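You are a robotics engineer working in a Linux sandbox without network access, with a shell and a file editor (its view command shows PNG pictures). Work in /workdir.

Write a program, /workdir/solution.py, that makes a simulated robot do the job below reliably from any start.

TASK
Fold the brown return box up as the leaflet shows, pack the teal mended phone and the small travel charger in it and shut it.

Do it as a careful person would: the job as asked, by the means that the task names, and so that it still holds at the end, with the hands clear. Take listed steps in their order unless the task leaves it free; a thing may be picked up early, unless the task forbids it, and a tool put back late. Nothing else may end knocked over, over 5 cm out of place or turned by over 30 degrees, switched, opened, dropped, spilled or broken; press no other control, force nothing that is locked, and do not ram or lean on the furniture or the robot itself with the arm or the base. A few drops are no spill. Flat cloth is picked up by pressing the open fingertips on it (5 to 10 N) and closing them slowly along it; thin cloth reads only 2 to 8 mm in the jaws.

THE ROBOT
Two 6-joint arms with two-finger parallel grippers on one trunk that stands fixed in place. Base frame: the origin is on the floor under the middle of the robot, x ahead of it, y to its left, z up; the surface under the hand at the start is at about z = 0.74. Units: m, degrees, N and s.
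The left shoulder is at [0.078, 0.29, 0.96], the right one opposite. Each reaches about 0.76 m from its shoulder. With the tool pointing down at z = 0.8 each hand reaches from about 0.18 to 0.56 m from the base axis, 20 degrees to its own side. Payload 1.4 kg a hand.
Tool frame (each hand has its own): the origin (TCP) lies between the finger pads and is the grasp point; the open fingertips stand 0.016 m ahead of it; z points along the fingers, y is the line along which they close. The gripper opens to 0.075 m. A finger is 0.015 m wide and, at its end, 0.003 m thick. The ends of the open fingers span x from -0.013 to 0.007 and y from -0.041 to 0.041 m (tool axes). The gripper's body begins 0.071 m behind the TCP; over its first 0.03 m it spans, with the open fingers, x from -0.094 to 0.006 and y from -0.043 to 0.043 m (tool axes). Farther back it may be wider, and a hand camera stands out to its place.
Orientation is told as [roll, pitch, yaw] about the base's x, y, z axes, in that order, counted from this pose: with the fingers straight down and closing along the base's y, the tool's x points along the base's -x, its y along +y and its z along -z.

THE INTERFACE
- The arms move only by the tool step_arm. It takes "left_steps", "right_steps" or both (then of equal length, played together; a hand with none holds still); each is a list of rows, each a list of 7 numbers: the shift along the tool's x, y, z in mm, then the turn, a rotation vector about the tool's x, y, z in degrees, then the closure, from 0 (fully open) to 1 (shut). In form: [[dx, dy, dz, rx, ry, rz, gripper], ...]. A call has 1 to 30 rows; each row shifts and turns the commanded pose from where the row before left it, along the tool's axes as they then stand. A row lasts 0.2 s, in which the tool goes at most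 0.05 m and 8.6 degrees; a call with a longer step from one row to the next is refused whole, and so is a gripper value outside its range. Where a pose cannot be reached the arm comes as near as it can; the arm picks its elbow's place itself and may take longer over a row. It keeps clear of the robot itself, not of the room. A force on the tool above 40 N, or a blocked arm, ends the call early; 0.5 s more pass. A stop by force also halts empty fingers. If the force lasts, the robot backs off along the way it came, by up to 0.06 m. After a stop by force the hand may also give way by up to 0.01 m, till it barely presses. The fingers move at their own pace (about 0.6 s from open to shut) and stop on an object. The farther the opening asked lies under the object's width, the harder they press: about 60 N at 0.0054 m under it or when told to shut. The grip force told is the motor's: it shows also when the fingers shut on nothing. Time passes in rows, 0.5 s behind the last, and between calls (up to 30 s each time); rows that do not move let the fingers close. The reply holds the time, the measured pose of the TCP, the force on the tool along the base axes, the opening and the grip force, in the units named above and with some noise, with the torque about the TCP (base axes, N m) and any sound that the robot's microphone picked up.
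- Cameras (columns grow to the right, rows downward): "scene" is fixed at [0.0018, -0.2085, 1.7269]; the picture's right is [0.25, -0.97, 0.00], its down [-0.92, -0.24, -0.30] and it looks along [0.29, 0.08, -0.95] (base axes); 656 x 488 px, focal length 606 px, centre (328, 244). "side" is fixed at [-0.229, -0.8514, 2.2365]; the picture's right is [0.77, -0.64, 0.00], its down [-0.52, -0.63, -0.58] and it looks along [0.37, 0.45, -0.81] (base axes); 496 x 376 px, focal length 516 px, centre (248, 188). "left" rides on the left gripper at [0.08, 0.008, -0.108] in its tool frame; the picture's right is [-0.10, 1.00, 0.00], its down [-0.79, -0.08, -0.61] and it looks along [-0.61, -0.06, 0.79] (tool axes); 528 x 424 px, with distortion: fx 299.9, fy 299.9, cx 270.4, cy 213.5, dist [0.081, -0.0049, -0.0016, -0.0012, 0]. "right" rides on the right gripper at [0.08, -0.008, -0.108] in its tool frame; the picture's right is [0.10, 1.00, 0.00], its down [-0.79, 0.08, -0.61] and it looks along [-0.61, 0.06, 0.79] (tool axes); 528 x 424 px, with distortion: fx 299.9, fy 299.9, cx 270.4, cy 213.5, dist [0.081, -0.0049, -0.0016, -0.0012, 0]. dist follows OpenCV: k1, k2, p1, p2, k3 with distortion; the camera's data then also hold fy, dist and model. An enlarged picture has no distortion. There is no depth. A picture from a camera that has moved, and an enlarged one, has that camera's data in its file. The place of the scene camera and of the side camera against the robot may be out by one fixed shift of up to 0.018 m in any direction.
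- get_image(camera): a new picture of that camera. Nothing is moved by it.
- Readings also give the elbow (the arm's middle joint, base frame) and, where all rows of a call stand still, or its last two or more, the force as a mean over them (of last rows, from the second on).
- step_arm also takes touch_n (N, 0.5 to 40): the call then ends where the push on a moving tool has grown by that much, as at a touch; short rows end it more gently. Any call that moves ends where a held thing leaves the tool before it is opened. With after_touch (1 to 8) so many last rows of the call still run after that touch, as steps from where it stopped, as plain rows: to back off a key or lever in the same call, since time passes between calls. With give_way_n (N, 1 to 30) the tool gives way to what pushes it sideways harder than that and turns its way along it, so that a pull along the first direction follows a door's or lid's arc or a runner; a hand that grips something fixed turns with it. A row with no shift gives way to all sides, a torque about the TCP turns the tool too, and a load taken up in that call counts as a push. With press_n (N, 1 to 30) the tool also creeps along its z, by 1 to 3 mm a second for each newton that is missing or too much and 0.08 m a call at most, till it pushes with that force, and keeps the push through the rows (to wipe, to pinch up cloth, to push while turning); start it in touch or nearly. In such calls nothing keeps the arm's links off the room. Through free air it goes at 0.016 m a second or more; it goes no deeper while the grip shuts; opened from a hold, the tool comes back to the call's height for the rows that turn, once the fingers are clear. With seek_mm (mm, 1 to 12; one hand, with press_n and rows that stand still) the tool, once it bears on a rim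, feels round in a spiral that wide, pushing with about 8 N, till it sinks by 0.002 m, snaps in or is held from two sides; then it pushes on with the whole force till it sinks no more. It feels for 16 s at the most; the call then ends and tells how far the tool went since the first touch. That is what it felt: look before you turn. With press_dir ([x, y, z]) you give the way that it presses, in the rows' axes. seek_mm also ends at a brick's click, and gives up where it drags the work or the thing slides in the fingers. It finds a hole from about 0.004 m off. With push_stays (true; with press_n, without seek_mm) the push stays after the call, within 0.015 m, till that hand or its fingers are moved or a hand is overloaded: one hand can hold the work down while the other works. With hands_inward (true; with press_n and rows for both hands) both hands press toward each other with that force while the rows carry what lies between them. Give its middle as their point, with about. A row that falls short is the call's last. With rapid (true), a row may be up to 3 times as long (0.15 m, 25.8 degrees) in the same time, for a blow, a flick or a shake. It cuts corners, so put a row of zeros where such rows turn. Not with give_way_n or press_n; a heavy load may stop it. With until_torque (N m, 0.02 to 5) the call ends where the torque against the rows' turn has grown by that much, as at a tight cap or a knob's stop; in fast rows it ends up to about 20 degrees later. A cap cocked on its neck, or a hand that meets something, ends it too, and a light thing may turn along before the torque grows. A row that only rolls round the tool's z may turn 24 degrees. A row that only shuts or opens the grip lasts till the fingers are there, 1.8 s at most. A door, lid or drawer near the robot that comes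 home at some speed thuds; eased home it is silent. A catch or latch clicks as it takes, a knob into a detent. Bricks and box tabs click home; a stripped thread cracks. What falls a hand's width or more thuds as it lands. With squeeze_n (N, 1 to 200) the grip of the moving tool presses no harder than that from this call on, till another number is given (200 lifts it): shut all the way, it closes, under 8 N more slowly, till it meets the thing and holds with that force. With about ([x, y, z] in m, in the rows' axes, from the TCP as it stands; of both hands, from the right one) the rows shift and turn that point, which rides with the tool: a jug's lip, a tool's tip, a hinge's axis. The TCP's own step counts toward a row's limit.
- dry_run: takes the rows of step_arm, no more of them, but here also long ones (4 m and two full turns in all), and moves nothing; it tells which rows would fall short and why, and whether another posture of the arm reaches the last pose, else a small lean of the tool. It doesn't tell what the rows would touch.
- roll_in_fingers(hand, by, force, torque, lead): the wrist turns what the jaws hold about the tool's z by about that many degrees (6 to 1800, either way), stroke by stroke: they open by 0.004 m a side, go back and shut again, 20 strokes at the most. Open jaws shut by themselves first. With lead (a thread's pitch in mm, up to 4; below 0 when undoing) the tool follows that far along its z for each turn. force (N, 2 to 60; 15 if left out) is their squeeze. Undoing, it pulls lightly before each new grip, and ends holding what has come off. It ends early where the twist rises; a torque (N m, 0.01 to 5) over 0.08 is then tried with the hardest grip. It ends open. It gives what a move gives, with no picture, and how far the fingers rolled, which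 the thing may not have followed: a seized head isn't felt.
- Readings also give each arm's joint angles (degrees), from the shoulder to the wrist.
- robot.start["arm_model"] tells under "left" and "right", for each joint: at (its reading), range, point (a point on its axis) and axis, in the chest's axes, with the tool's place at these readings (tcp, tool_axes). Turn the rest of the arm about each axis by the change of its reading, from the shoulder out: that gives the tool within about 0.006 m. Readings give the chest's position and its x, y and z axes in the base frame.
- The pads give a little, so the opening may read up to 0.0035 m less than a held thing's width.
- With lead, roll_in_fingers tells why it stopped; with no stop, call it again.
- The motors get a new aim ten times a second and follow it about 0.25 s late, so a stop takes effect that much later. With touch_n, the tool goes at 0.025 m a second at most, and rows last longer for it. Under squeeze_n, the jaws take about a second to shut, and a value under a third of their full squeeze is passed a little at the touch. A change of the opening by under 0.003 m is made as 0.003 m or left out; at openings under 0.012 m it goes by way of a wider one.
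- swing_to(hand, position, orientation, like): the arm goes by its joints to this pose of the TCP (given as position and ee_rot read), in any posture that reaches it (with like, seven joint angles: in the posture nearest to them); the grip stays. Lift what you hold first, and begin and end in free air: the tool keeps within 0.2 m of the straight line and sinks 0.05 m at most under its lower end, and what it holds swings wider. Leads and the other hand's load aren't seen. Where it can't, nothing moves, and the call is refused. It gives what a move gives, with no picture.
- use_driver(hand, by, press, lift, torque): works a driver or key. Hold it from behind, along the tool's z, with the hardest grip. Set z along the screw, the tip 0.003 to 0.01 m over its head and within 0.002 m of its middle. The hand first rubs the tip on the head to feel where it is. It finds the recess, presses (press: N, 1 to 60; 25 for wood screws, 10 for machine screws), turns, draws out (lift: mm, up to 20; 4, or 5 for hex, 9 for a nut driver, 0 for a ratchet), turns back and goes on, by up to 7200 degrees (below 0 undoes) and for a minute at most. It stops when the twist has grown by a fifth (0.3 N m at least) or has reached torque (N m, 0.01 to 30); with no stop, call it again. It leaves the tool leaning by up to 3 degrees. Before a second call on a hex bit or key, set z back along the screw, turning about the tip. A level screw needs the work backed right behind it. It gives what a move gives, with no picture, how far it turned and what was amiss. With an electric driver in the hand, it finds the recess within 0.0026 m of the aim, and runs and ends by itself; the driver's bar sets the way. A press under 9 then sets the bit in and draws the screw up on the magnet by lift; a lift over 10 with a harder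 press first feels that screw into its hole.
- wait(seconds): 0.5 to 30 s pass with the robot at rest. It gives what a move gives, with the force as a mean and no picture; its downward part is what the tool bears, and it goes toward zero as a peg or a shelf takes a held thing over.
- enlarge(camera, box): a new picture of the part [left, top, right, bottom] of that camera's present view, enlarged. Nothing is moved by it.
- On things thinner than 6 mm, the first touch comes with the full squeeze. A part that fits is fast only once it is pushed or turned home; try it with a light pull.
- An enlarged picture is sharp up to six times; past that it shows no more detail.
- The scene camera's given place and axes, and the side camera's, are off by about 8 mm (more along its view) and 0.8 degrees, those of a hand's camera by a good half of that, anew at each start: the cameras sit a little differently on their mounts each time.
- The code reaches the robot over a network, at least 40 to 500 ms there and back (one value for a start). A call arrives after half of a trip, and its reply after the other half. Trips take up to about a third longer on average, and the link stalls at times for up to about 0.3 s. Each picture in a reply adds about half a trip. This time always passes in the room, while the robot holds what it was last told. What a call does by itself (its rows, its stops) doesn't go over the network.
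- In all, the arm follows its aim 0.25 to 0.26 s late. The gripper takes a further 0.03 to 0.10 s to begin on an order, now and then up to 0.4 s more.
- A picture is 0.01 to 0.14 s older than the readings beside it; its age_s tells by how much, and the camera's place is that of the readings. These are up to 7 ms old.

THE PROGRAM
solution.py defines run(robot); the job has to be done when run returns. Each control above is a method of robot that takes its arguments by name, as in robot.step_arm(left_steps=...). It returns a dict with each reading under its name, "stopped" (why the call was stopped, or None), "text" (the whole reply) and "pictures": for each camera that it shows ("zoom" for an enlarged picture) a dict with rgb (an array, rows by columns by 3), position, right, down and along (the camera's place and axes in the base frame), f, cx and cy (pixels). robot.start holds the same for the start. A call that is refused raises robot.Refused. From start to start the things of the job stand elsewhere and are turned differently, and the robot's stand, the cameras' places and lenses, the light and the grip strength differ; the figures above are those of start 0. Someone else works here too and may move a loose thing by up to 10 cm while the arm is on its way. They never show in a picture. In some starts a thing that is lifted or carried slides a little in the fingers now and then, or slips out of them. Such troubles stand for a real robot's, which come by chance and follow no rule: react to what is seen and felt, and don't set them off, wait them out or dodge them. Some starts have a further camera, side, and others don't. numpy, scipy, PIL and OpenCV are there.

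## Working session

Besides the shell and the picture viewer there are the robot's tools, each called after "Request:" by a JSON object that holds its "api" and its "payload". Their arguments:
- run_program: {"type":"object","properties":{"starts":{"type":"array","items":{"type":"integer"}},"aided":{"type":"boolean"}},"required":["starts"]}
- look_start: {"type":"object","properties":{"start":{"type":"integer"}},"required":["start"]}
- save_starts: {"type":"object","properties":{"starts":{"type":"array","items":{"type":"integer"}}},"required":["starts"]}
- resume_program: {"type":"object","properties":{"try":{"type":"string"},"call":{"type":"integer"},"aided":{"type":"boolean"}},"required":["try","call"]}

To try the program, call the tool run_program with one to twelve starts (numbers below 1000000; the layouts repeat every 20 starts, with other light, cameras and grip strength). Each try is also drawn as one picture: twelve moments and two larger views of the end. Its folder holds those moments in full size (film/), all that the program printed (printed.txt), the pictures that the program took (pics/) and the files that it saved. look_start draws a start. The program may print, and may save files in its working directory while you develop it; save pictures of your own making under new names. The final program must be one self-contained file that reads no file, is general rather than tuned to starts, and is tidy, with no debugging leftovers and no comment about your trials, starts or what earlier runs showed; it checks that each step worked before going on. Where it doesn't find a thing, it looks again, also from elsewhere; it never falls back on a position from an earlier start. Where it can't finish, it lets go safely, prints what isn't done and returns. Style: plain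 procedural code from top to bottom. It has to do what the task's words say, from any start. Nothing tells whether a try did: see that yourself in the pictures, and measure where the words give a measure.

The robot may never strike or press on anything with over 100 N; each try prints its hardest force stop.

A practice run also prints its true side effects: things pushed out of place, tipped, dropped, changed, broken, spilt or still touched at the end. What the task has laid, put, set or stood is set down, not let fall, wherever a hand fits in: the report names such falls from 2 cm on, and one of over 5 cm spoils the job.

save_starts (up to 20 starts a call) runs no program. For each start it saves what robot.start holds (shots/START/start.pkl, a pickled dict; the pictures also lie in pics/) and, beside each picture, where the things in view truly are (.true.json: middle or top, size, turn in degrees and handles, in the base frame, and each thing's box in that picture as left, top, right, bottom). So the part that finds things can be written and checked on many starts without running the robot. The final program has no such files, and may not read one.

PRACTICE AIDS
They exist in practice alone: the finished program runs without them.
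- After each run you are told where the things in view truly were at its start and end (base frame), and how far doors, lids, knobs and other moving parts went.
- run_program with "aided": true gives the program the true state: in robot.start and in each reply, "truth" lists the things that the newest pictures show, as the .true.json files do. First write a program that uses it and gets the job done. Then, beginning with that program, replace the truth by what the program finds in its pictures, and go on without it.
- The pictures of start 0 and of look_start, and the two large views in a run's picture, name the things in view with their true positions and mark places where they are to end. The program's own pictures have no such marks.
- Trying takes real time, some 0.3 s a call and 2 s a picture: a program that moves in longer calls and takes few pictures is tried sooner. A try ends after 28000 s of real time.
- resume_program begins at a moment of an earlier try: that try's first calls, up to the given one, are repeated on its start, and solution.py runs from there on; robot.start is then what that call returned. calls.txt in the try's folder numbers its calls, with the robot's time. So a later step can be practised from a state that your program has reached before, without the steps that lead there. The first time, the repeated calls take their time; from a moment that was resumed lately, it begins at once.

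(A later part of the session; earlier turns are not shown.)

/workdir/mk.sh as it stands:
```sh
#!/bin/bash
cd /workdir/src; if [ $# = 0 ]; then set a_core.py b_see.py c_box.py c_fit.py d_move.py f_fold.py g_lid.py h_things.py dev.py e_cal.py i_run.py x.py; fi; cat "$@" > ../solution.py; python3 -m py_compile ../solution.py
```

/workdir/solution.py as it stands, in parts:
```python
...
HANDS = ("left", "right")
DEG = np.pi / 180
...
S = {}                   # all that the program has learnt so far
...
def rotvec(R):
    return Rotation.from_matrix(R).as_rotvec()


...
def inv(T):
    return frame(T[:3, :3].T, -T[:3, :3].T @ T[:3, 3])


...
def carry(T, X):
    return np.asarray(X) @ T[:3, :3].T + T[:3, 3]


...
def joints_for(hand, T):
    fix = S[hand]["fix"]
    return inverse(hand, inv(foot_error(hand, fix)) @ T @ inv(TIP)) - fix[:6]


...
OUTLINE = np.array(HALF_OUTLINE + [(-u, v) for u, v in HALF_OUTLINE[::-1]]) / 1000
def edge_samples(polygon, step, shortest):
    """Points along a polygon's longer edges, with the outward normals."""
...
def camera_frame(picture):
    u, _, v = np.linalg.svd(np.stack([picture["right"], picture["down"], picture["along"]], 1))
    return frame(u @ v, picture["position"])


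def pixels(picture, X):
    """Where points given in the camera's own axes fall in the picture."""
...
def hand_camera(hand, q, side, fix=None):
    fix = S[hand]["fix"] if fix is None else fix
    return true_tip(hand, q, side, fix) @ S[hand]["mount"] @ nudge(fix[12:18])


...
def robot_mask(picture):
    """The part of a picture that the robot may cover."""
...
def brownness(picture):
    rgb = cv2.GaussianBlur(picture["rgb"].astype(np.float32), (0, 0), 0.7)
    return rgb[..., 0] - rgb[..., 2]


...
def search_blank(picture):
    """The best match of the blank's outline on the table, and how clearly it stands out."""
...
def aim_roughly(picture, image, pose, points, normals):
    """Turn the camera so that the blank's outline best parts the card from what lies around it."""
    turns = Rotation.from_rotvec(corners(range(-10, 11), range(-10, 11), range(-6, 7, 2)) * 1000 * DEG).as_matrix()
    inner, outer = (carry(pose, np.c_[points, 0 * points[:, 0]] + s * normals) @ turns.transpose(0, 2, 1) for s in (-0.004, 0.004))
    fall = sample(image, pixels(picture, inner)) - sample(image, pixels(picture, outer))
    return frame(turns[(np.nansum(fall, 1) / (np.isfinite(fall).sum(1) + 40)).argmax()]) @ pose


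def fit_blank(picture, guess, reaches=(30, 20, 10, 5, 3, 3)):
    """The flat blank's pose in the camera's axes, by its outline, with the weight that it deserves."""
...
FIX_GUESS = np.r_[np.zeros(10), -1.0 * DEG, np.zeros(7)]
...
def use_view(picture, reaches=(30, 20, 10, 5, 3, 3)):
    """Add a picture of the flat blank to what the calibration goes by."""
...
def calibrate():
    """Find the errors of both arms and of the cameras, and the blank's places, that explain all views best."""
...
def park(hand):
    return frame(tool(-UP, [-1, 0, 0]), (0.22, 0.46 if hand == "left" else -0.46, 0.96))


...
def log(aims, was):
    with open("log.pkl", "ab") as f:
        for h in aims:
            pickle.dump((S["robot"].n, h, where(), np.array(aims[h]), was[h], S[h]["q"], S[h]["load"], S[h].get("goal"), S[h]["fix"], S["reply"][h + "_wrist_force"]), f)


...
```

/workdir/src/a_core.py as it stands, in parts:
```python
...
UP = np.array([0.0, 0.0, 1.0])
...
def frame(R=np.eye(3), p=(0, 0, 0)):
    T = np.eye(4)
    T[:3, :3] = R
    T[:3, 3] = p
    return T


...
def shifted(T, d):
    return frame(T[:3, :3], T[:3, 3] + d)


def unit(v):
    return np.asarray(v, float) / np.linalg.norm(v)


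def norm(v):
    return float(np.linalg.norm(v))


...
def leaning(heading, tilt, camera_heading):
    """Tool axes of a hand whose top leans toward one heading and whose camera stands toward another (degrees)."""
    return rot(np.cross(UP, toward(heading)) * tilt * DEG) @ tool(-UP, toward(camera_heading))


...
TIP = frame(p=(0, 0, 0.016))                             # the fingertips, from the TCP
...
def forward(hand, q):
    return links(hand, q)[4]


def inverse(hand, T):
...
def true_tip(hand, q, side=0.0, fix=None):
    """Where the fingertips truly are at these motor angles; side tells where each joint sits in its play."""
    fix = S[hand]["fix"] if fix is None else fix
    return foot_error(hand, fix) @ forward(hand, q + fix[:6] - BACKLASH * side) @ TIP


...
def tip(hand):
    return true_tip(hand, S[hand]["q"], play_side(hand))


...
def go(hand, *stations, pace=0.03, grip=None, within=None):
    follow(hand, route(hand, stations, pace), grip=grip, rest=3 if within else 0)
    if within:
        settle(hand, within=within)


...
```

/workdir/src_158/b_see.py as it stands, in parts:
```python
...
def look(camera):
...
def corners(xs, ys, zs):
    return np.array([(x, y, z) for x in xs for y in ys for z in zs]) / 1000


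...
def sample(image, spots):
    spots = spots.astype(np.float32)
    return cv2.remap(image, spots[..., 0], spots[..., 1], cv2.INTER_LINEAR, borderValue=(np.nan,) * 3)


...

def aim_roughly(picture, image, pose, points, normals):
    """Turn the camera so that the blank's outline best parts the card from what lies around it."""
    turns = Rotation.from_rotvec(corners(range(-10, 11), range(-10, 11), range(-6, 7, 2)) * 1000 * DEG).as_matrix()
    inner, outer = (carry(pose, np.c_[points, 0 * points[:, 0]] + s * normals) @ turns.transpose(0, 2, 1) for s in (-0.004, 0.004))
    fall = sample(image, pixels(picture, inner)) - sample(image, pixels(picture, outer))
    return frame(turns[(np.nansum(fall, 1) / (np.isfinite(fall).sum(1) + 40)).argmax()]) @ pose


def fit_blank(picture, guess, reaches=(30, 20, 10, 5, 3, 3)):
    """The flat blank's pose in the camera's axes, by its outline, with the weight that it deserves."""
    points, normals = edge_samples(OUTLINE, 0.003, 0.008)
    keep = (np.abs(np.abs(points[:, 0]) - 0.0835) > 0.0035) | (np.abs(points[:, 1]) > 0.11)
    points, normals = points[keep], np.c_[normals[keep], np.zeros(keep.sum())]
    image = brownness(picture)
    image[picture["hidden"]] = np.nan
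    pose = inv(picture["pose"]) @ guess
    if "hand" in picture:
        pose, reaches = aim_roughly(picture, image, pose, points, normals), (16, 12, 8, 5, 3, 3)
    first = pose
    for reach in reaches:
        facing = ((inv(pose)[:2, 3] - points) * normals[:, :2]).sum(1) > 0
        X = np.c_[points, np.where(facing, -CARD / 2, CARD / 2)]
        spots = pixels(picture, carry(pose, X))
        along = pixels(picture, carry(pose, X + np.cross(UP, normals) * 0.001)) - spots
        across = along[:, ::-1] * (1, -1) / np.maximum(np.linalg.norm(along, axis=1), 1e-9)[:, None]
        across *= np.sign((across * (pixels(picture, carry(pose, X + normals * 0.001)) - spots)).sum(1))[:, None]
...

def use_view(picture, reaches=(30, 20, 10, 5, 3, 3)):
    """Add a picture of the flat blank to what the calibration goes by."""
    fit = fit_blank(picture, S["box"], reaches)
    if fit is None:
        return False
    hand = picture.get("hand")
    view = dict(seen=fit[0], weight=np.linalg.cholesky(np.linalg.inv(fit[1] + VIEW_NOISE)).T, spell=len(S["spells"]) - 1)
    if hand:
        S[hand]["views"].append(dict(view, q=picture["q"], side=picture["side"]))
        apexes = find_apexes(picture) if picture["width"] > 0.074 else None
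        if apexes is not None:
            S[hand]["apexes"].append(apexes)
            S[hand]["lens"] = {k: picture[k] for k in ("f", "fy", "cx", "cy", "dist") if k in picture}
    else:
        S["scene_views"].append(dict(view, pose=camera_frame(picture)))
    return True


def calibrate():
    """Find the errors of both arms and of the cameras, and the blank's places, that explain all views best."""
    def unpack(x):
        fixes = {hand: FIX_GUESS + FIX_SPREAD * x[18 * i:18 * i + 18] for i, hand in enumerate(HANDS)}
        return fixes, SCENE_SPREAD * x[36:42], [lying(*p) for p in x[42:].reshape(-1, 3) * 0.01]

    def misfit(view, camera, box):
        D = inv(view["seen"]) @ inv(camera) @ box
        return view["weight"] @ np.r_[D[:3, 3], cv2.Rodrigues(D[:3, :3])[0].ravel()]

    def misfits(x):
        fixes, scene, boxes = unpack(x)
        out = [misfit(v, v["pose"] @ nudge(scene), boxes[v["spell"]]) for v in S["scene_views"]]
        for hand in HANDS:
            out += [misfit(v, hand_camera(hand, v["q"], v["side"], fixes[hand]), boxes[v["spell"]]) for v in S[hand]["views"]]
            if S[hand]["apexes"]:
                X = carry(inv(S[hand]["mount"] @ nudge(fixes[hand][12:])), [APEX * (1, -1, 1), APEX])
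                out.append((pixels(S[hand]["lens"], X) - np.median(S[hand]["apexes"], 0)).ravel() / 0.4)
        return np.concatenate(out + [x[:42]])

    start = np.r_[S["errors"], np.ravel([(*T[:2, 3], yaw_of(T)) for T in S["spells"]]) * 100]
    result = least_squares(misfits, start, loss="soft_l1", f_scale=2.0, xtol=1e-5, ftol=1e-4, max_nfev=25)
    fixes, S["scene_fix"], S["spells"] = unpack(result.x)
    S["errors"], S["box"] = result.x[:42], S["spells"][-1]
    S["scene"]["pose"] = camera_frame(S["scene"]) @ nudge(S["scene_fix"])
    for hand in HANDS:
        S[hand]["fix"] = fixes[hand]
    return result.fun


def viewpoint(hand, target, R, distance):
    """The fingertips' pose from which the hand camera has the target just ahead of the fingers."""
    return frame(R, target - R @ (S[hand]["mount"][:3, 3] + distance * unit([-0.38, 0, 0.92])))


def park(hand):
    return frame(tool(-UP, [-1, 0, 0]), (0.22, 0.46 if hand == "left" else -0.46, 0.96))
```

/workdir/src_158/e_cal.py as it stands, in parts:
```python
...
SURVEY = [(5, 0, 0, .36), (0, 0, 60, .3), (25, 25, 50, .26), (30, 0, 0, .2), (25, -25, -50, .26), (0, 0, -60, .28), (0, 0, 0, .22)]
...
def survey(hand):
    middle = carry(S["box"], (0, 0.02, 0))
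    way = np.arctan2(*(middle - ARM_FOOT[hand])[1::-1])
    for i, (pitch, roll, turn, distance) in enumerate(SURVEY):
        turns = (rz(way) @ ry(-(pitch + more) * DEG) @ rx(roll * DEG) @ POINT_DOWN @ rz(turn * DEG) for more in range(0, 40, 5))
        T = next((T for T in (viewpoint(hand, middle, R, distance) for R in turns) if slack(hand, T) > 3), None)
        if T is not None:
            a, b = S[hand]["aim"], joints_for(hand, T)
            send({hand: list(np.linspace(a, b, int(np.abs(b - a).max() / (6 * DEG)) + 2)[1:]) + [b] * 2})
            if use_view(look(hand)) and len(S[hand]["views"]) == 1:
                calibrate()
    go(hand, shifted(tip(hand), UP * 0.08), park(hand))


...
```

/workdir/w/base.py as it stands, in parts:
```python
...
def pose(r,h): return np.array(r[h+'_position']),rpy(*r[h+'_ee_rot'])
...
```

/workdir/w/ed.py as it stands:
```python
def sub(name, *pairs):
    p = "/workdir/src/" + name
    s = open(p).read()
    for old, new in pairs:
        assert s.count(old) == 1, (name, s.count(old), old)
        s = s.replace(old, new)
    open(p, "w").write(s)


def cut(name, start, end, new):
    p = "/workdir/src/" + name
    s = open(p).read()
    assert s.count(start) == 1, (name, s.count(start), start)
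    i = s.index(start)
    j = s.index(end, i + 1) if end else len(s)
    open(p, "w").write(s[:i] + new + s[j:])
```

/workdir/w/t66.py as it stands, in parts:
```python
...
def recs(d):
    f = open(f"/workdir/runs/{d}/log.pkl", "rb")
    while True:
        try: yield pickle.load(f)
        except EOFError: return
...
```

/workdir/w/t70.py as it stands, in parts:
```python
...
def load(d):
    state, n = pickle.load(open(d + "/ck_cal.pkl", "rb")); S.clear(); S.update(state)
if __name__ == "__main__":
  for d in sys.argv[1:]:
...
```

View /workdir/w/m.png

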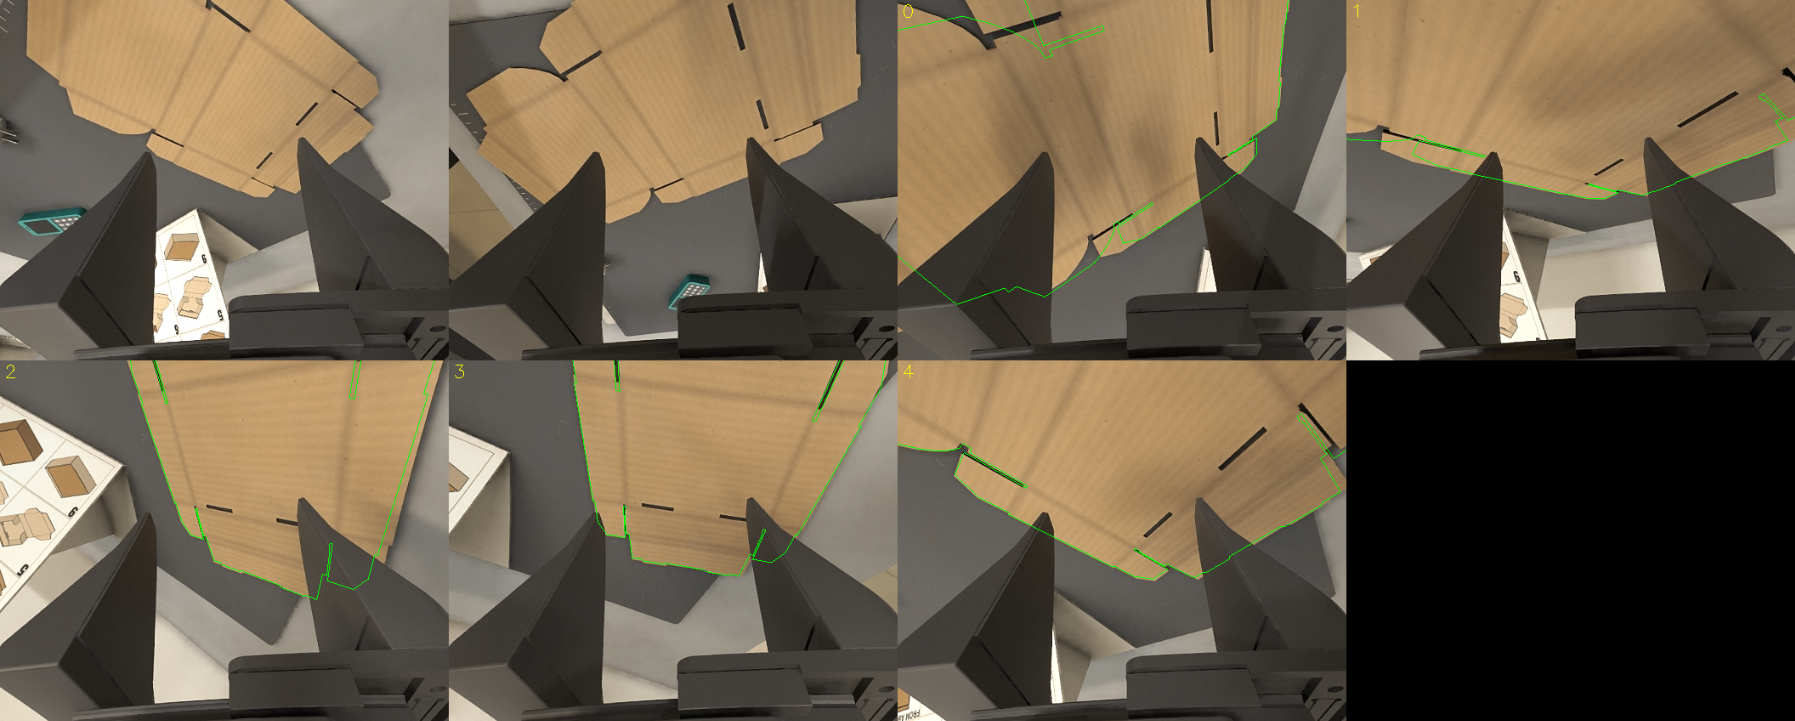

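```bash
cd /workdir && cat > w/t72.py <<'E'
import sys, glob, json; sys.path.insert(0, "/workdir")
import solution
from solution import *
def read(f):
    j = json.load(open(f[:-4] + ".json")); j["rgb"] = cv2.imread(f)[..., ::-1].copy()
    return j
def logs(d):
    out = []
    with open(d + "/log.pkl", "rb") as f:
        while True:
            try: out.append(pickle.load(f))
            except EOFError: return out
            if out[-1][0] > 80: return out
def replay(d):
    """Returns scene picture, zoom and the hands' survey pictures; S is reset."""
    state, n = pickle.load(open(d + "/ck_cal.pkl", "rb")); S.clear()
    for h in HANDS: S[h] = dict(fix=FIX_GUESS.copy(), views=[], apexes=[], mount=state[h]["mount"], width=0.075)
    for h in HANDS: S[h]["q"] = S[h]["aim"] = joints_for(h, park(h))
    S.update(spells=[], scene_views=[], errors=np.zeros(42))
    L = logs(d); out = {h: [] for h in HANDS}
    for k, name in ((3, "scene"), (4, "zoom")):
        p = read(f"{d}/pics/{k:03d}_{name}.png"); p["pose"] = camera_frame(p); p["hidden"] = robot_mask(p); out[name] = p
    for h in HANDS:
        for f in sorted(glob.glob(d + f"/pics/0[0-4]?_{h}.png"))[1:]:
            k = int(f.split("/")[-1][:3])
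            if k > n: break
            e = [e for e in L if e[0] < k and e[1] == h][-1]
            p = read(f); p.update(hand=h, q=e[5], side=np.tanh((e[3][-1] - e[5]) / (0.2 * DEG)), width=0.075); out[h].append(p)
    return state, out
def posed(p):
    h = p["hand"]; old = S[h]["q"]; S[h]["q"] = S[h]["aim"] = p["q"]
    p["pose"] = hand_camera(h, p["q"], p["side"]); p["hidden"] = robot_mask(p)
    S[h]["q"] = S[h]["aim"] = old
    return p
def draw(p, pose, colour, im=None):
    im = p["rgb"][..., ::-1].copy() if im is None else im
    sp = pixels(p, carry(pose, np.c_[OUTLINE, 0 * OUTLINE[:, 0]]))
    cv2.polylines(im, [np.int32(np.clip(sp, -3000, 3000) * 16)], True, colour, 1, shift=4)
    return im
if __name__ == "__main__":
    state, P = replay(sys.argv[1])
    S["scene"] = P["scene"]; _, S["box"] = search_blank(S["scene"]); S["spells"].append(S["box"]); use_view(P["zoom"]); calibrate()
    print(S["box"][:3, 3] * 1000, state["box"][:3, 3] * 1000)
    ims = []
    for p in P[sys.argv[2]]:
        posed(p); pose = inv(p["pose"]) @ S["box"]
        im = draw(p, pose, (0, 0, 255))
        points, normals = edge_samples(OUTLINE, 0.003, 0.008); normals = np.c_[normals, 0 * normals[:, 0]]
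        image = brownness(p); image[p["hidden"]] = np.nan
        r = aim_roughly(p, image, pose, points, normals); print(rotvec((r @ inv(pose))[:3, :3]) / DEG)
        draw(p, r, (255, 0, 0), im)
        fit = fit_blank(p, S["box"])
        if fit: draw(p, fit[0], (0, 255, 0), im)
        ims.append(im)
    while len(ims) < 8: ims.append(0 * ims[0])
    cv2.imwrite("w/m.png", cv2.resize(np.vstack([np.hstack(ims[:4]), np.hstack(ims[4:8])]), None, fx=0.85, fy=0.85))
E
python3 w/t72.py runs/160_start34 left
```

```text
[529.2 101.3 747.4] [515.3  99.4 747.4]
[-1. -0. -4.]
[-1. -0. -2.]
[ -7. -10.  -6.]
[ 3. -7. -6.]
[-2. -0.  2.]
[10. -9.  6.]
[ 8. 10.  4.]
```

View /workdir/w/m.png

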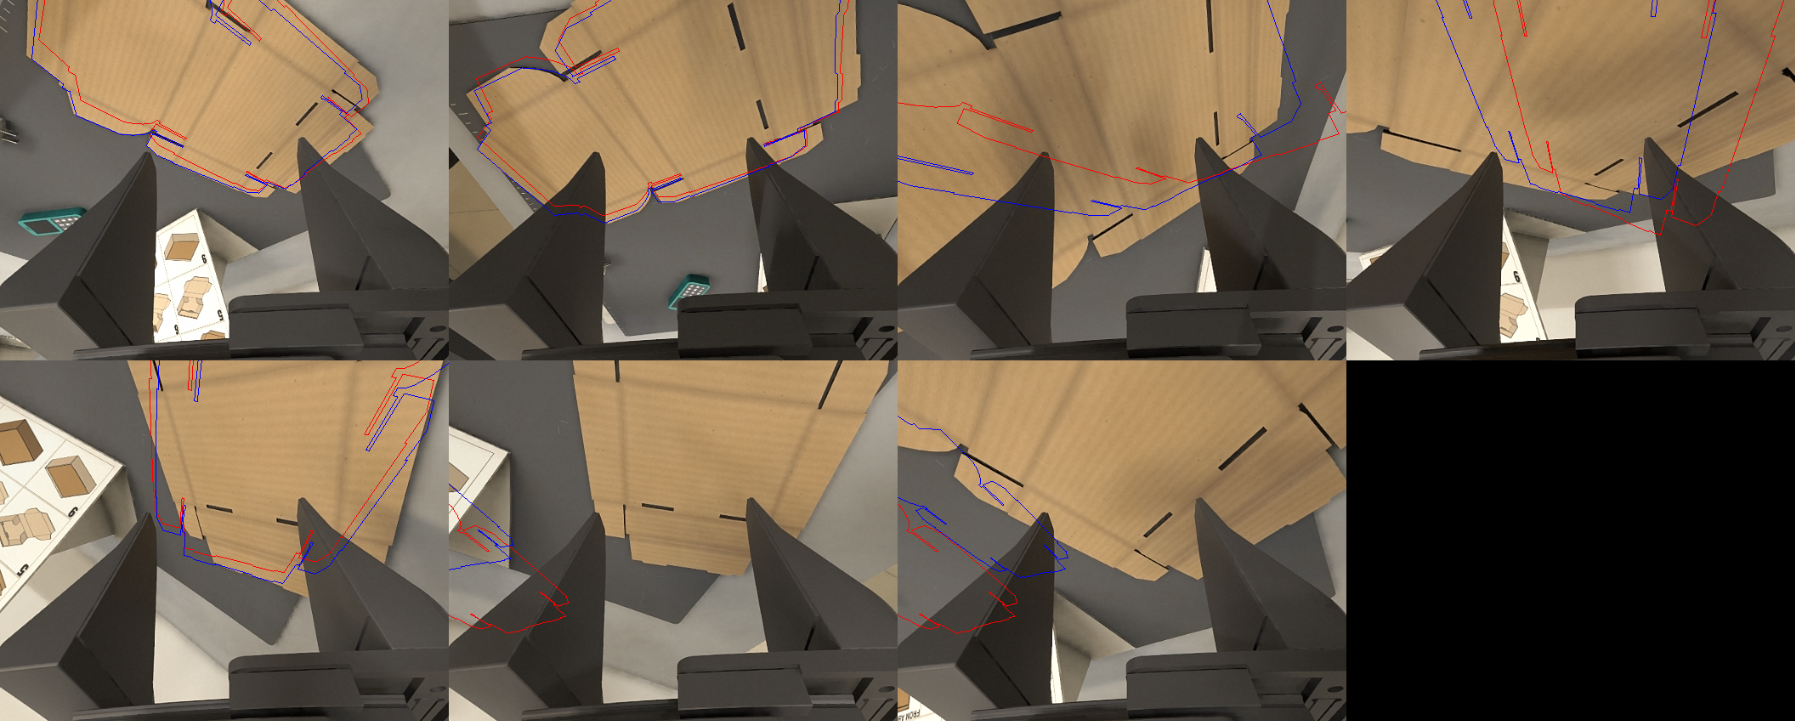

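```bash
cd /workdir && cat > w/e170.py <<'E'
from ed import *
cut("b_see.py", "def aim_roughly(", "def fit_blank(", '''def aim_roughly(picture, image, pose, points, normals):
    """Turn the camera, and move it along its view, so that the blank's outline best parts the card from what lies around it."""
    turns = Rotation.from_rotvec(corners(range(-10, 11), range(-10, 11), range(-6, 7, 2)) * 1000 * DEG).as_matrix()
    best = (-np.inf, pose)
    for nearer in (0, 0.015, -0.015, 0.03, -0.03, 0.045):
        T = shifted(pose, -unit(pose[:3, 3]) * nearer)
        inner, outer = (carry(T, np.c_[points, 0 * points[:, 0]] + s * normals) @ turns.transpose(0, 2, 1) for s in (-0.004, 0.004))
        fall = sample(image, pixels(picture, inner)) - sample(image, pixels(picture, outer))
        scores = np.nansum(fall, 1) / (np.isfinite(fall).sum(1) + 40)
        if scores.max() > best[0]:
            best = (scores.max(), frame(turns[scores.argmax()]) @ T)
    return best[1]


''')
sub("b_see.py", ("aim_roughly(picture, image, pose, points, normals), (16", "aim_roughly(picture, image, pose, points[::2], normals[::2]), (16"))
E
cd w && python3 e170.py && cd .. && ./mk.sh && python3 - <<'E'
import re
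s=open("w/t72.py").read()
s=s.replace('''            if k > n: break
            e = [e for e in L if e[0] < k and e[1] == h][-1]
            p = read(f);''','''            p = read(f)
            far = [norm((forward(h, e[5]) @ TIP @ S[h]["mount"])[:3, 3] - p["position"]) + 9 * (e[1] != h or e[0] > n) for e in L]
            if min(far) > 0.004: continue
            e = L[np.argmin(far)]
           ''')
open("w/t72.py","w").write(s)
E
python3 w/t72.py runs/160_start34 left
```

```text
[529.2 101.3 747.4] [515.3  99.4 747.4]
[-1.  1. -4.]
[-0.  1. -2.]
[-1.  2. -2.]
[-2.  1. -4.]
[-1.  0. -4.]
[ 0.  1. -6.]
[ 0.  1. -4.]
```

View /workdir/w/m.png

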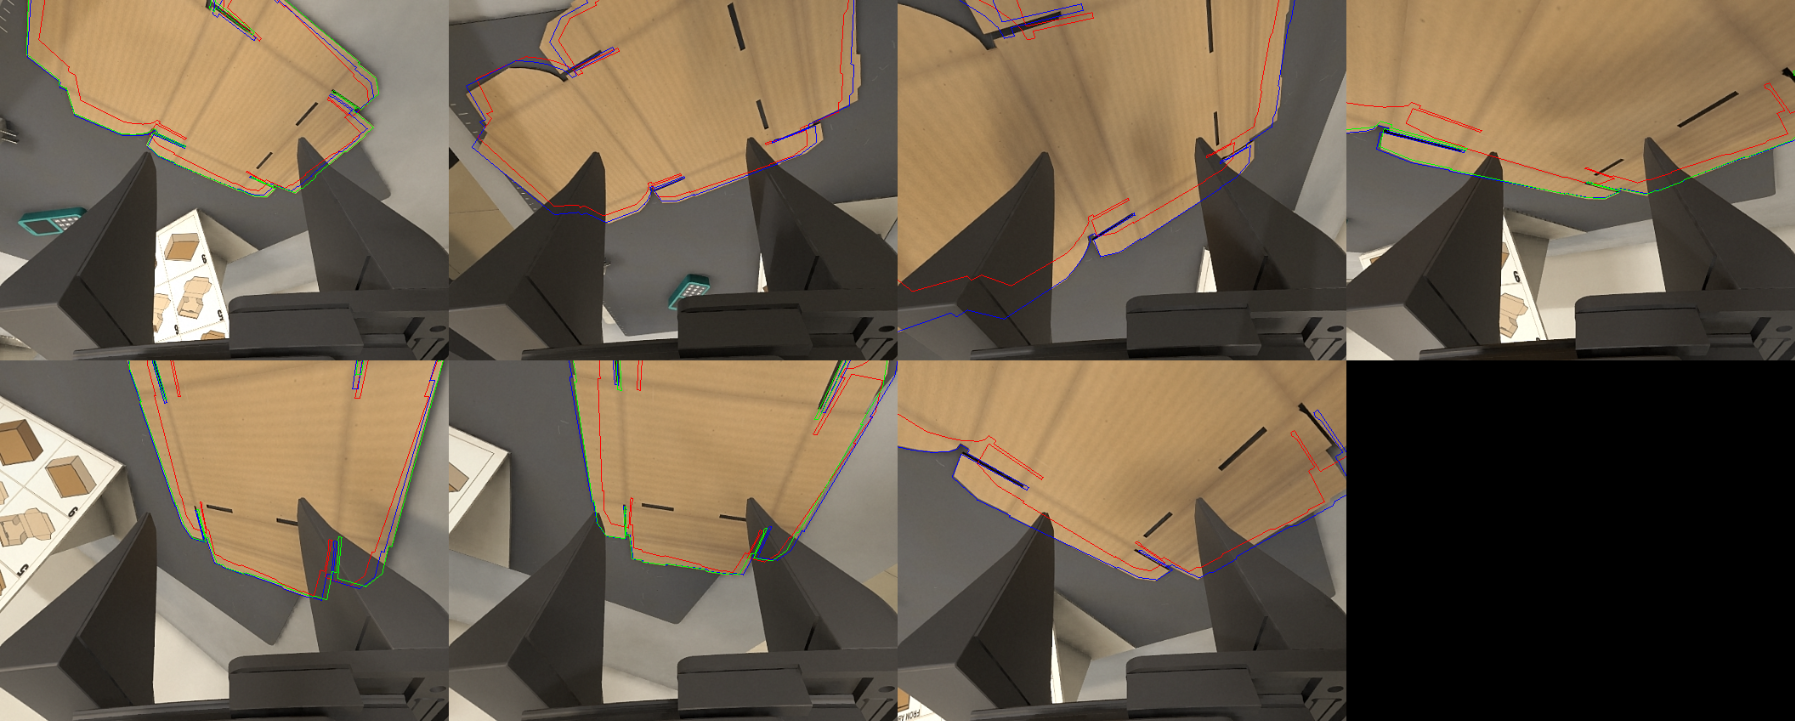

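```bash
cd /workdir && cat > w/t73.py <<'E'
import sys; sys.path.insert(0, "/workdir")
from t72 import *
state, P = replay(sys.argv[1])
S["scene"] = P["scene"]; _, S["box"] = search_blank(S["scene"]); S["spells"].append(S["box"]); use_view(P["zoom"]); calibrate()
ims = []
for h in HANDS:
    for p in P[h]:
        ok = use_view(posed(p)); print(h, ok)
        if ok and len(S[h]["views"]) == 1: calibrate()
        if h == sys.argv[2]:
            im = draw(p, inv(p["pose"]) @ S["box"], (0, 0, 255))
            if ok: draw(p, S[h]["views"][-1]["seen"], (0, 255, 0), im)
            ims.append(im)
r = calibrate(); print(np.sqrt((r**2).mean()), abs(r).max(), S["box"][:3, 3] * 1000, S["errors"])
while len(ims) < 8: ims.append(0 * ims[0])
cv2.imwrite("w/m.png", cv2.resize(np.vstack([np.hstack(ims[:4]), np.hstack(ims[4:8])]), None, fx=0.85, fy=0.85))
E
python3 w/t73.py runs/160_start34 left; ls -d runs/*/ck_cal.pkl | wc -l; for d in $(ls -d runs/*/ck_cal.pkl); do [ -f $(dirname $d)/log.pkl ] && echo -n "$(dirname $d | cut -c6-) "; done; nproc
```

```text
left True
left True
left True
left True
left True
left True
left True
right True
right True
right True
right True
right True
right True
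right True
0.8980079991488878 2.7176461512407064 [510.  102.  747.4] [ 0.1  1.2  0.   0.8  0.5  1.6  0.8  0.  -0.5 -0.  -0.3  0.   0.4  0.5  1.8 -0.7  0.8  1.1  0.7  0.9  0.4  0.2  0.6  0.1 -0.2  0.  -0.3  0.3  0.4  0.   0.7  0.8 -0.1  0.2  1.1  1.1 -0.5  1.2 -0.4
 -0.  -0.  -0.5]
58
151_start23 151_start27 151_start31 151_start36 154_start21 154_start22 154_start23 154_start27 154_start29 154_start31 154_start36 154_start39 158_start22 158_start23 158_start25 158_start27 158_start28 158_start30 158_start31 158_start34 160_start22 160_start25 160_start27 160_start28 160_start30 160_start31 160_start34 160_start39 2
```

View /workdir/w/m.png

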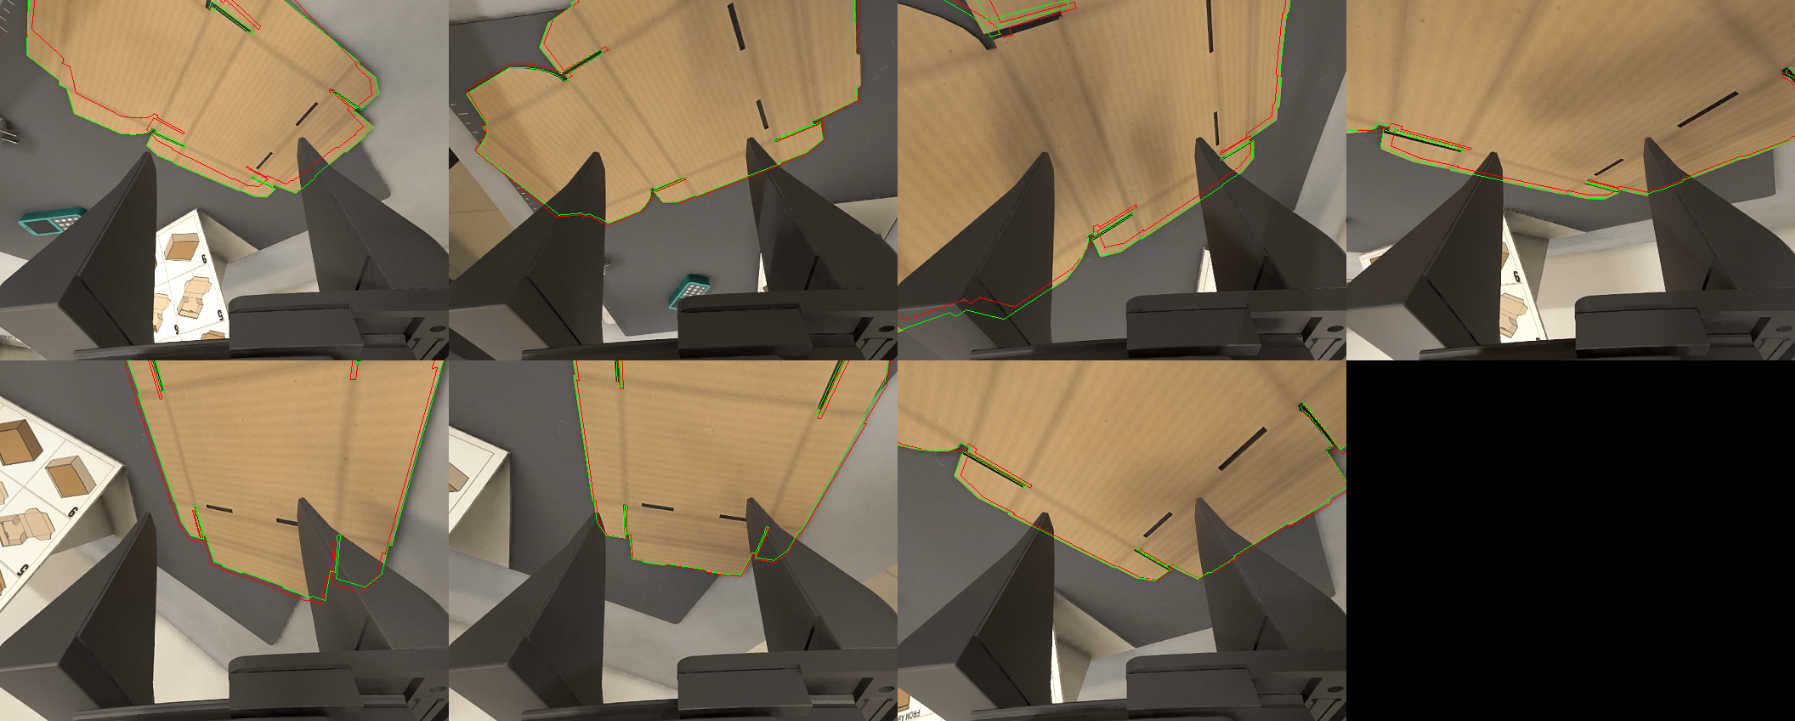

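```bash
cd /workdir && cat > w/e171.py <<'E'
from ed import *
sub("b_see.py", ('''        S[hand]["fix"] = fixes[hand]
    return result.fun''', '''        S[hand]["fix"] = fixes[hand]
        for view in S[hand]["views"]:
            view["miss"] = np.abs(misfit(view, hand_camera(hand, view["q"], view["side"]), S["spells"][view["spell"]])).max()
    return result.fun


def review(hand, pictures):
    """Fit a hand's pictures once more with what they have taught, and leave out those that contradict the rest."""
    calibrate()
    views = S[hand]["views"] = []
    for picture in pictures:
        use_view(dict(picture, pose=hand_camera(hand, picture["q"], picture["side"])))
    calibrate()
    while views and max(view["miss"] for view in views) > 5:
        views.pop(np.argmax([view["miss"] for view in views]))
        calibrate()'''),
('''def fit_blank(picture, guess, reaches=(30, 20, 10, 5, 3, 3)):''', '''def fit_blank(picture, guess):'''),
('''        pose, reaches = aim_roughly(picture, image, pose, points[::2], normals[::2]), (16, 12, 8, 5, 3, 3)
    first = pose
    for reach in reaches:''', '''        pose = aim_roughly(picture, image, pose, points[::2], normals[::2])
    first = pose
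    for reach in (24, 16, 16, 12, 8, 5, 3, 3) if "hand" in picture else (30, 20, 10, 5, 3, 3):'''),
('''def use_view(picture, reaches=(30, 20, 10, 5, 3, 3)):''', '''def use_view(picture):'''),
('''fit_blank(picture, S["box"], reaches)''', '''fit_blank(picture, S["box"])'''))
sub("e_cal.py", ('''    for i, (pitch, roll, turn, distance) in enumerate(SURVEY):
''', '''    pictures = []
    for pitch, roll, turn, distance in SURVEY:
'''), ('''            if use_view(look(hand)) and len(S[hand]["views"]) == 1:
                calibrate()
    go(hand, shifted(tip(hand), UP * 0.08), park(hand))
''', '''            pictures.append(look(hand))
            if use_view(pictures[-1]) and len(S[hand]["views"]) < 3:
                calibrate()
    go(hand, shifted(tip(hand), UP * 0.08), park(hand))
    review(hand, pictures)
'''))
E
cd w && python3 e171.py && cd .. && ./mk.sh && cat > w/t74.py <<'E'
import sys, time; sys.path.insert(0, "/workdir")
from t72 import *
shift = float(sys.argv[1]); rng = np.random.default_rng(1)
for d in sys.argv[2:]:
    t0 = time.time()
    state, P = replay(d)
    if len(state["spells"]) > 1: print(d, "moved"); continue
    e = unit(rng.normal(size=3) * (1, 1, 0.3)) * shift
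    for k in ("scene", "zoom"):
        P[k]["position"] = np.array(P[k]["position"]) + e; P[k]["pose"] = camera_frame(P[k])
    S["scene"] = P["scene"]; _, S["box"] = search_blank(S["scene"]); S["spells"].append(S["box"]); use_view(P["zoom"]); calibrate()
    s = ""
    for h in HANDS:
        for p in P[h]:
            ok = use_view(posed(p)); s += "+" if ok else "-"
            if ok and len(S[h]["views"]) < 3: calibrate()
        review(h, P[h]); s += f" {len(S[h]['views'])}/{len(state[h]['views'])} "
    r = calibrate()
    T = state["box"] @ frame(leaning(180, 10, 180), (0, 0, 0.02)); dd = []
    for h in HANDS:
        q = inverse(h, T @ inv(TIP))
        dd.append((inv(S["box"]) @ true_tip(h, q) - inv(state["box"]) @ true_tip(h, q, fix=state[h]["fix"]))[:3, 3] * 1000)
    print(d[5:], s, np.sqrt((r**2).mean()).round(2), abs(r).max().round(1), *dd, round(time.time() - t0), flush=True)
E
(python3 w/t74.py 0 runs/160_start* runs/154_start{21,23,29,36} > w/o1.txt 2>&1 &) ; python3 w/t74.py 0.02 runs/160_start* runs/154_start{21,23,29,36}; sleep 5; cat w/o1.txt
```

```text
160_start22 ---++++ 7/7 ++++++ 6/6  0.77 2.9 [-0.  -0.  -0.1] [-0.7 -0.5  0.2] 14
160_start25 +++++++ 7/7 +++++++ 7/7  0.88 3.1 [-0.  -0.   0.1] [0.1 0.1 0.1] 15
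160_start27 ---+--- 2/7 +++++++ 7/7  0.75 3.7 [ 1.8 -0.5  0.6] [ 0.1  0.  -0. ] 16
160_start28 +++++++ 7/7 +++++++ 7/7  0.63 2.4 [ 0. -0. -0.] [ 0.5 -0.2 -0.1] 15
160_start30 +++++++ 7/7 +++++++ 7/7  0.67 1.9 [0. 0. 0.] [0.1 0.1 0. ] 17
160_start31 +++++++ 7/7 +++++++ 7/7  0.89 3.3 [ 0.1 -0.1 -0. ] [ 0.2  0.  -0.3] 23
160_start34 +++++++ 7/5 +++++++ 7/7  0.79 2.3 [-6.8 -8.1 -0.5] [ 0.  -0.2 -0. ] 17
160_start39 +++++++ 7/7 +++++++ 7/7  0.68 2.3 [0.  0.1 0. ] [-0.   0.  -0.1] 17
154_start21 +++++++ 7/7 +++++++ 7/7  0.78 4.9 [ 0.   0.  -0.1] [ 0.1  0.2 -0.1] 16
154_start23 +++++++ 7/7 +++++++ 7/7  0.68 2.3 [-0. -0. -0.] [-0.1 -0.1 -0.1] 18
154_start29 +++++++ 7/7 +++++++ 7/7  0.9 3.7 [-0. -0.  0.] [ 0.2 -0.1 -0.1] 17
154_start36 +++++++ 7/7 +++++++ 7/7  0.66 2.4 [-0.  -0.1 -0.1] [0.1 0.1 0. ] 15
160_start22 +++++++ 7/7 ++++++ 6/6  0.75 3.0 [-0.1 -0.2 -0.1] [-0.7 -0.7  0.2] 17
160_start25 +++++++ 7/7 +++++++ 7/7  0.88 3.1 [-0. -0.  0.] [0.2 0.1 0.1] 14
160_start27 +++++++ 7/7 +++++++ 7/7  0.73 3.2 [-0. -0. -0.] [ 0.   0.  -0.1] 15
160_start28 +++++++ 7/7 +++++++ 7/7  0.62 2.5 [ 0. -0. -0.] [ 0.5 -0.1 -0.1] 17
160_start30 +++++++ 7/7 +++++++ 7/7  0.64 1.9 [ 0. -0.  0.] [0.1 0.1 0. ] 16
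160_start31 +++++++ 7/7 +++++++ 7/7  0.89 3.2 [ 0.1 -0.1 -0. ] [ 0.2  0.1 -0.3] 20
160_start34 +++++++ 7/5 +++++++ 7/7  0.8 2.3 [-6.8 -8.1 -0.5] [ 0.1 -0.1 -0.1] 16
160_start39 +++++++ 7/7 +-+++++ 7/7  0.67 2.3 [0.  0.1 0. ] [-0.   0.  -0.1] 16
154_start21 +++++++ 7/7 +++++++ 7/7  0.78 4.9 [ 0.   0.  -0.1] [ 0.1  0.1 -0.1] 16
154_start23 +++++++ 7/7 +++++++ 7/7  0.65 2.3 [-0.  -0.1 -0. ] [-0.1 -0.1 -0.1] 15
154_start29 +++++++ 7/7 +++++++ 7/7  0.9 3.7 [-0. -0.  0.] [ 0.1 -0.  -0.1] 16
154_start36 +++++++ 7/7 +++++++ 7/7  0.63 2.5 [ 0. -0.  0.] [0.1 0.2 0. ] 16
```

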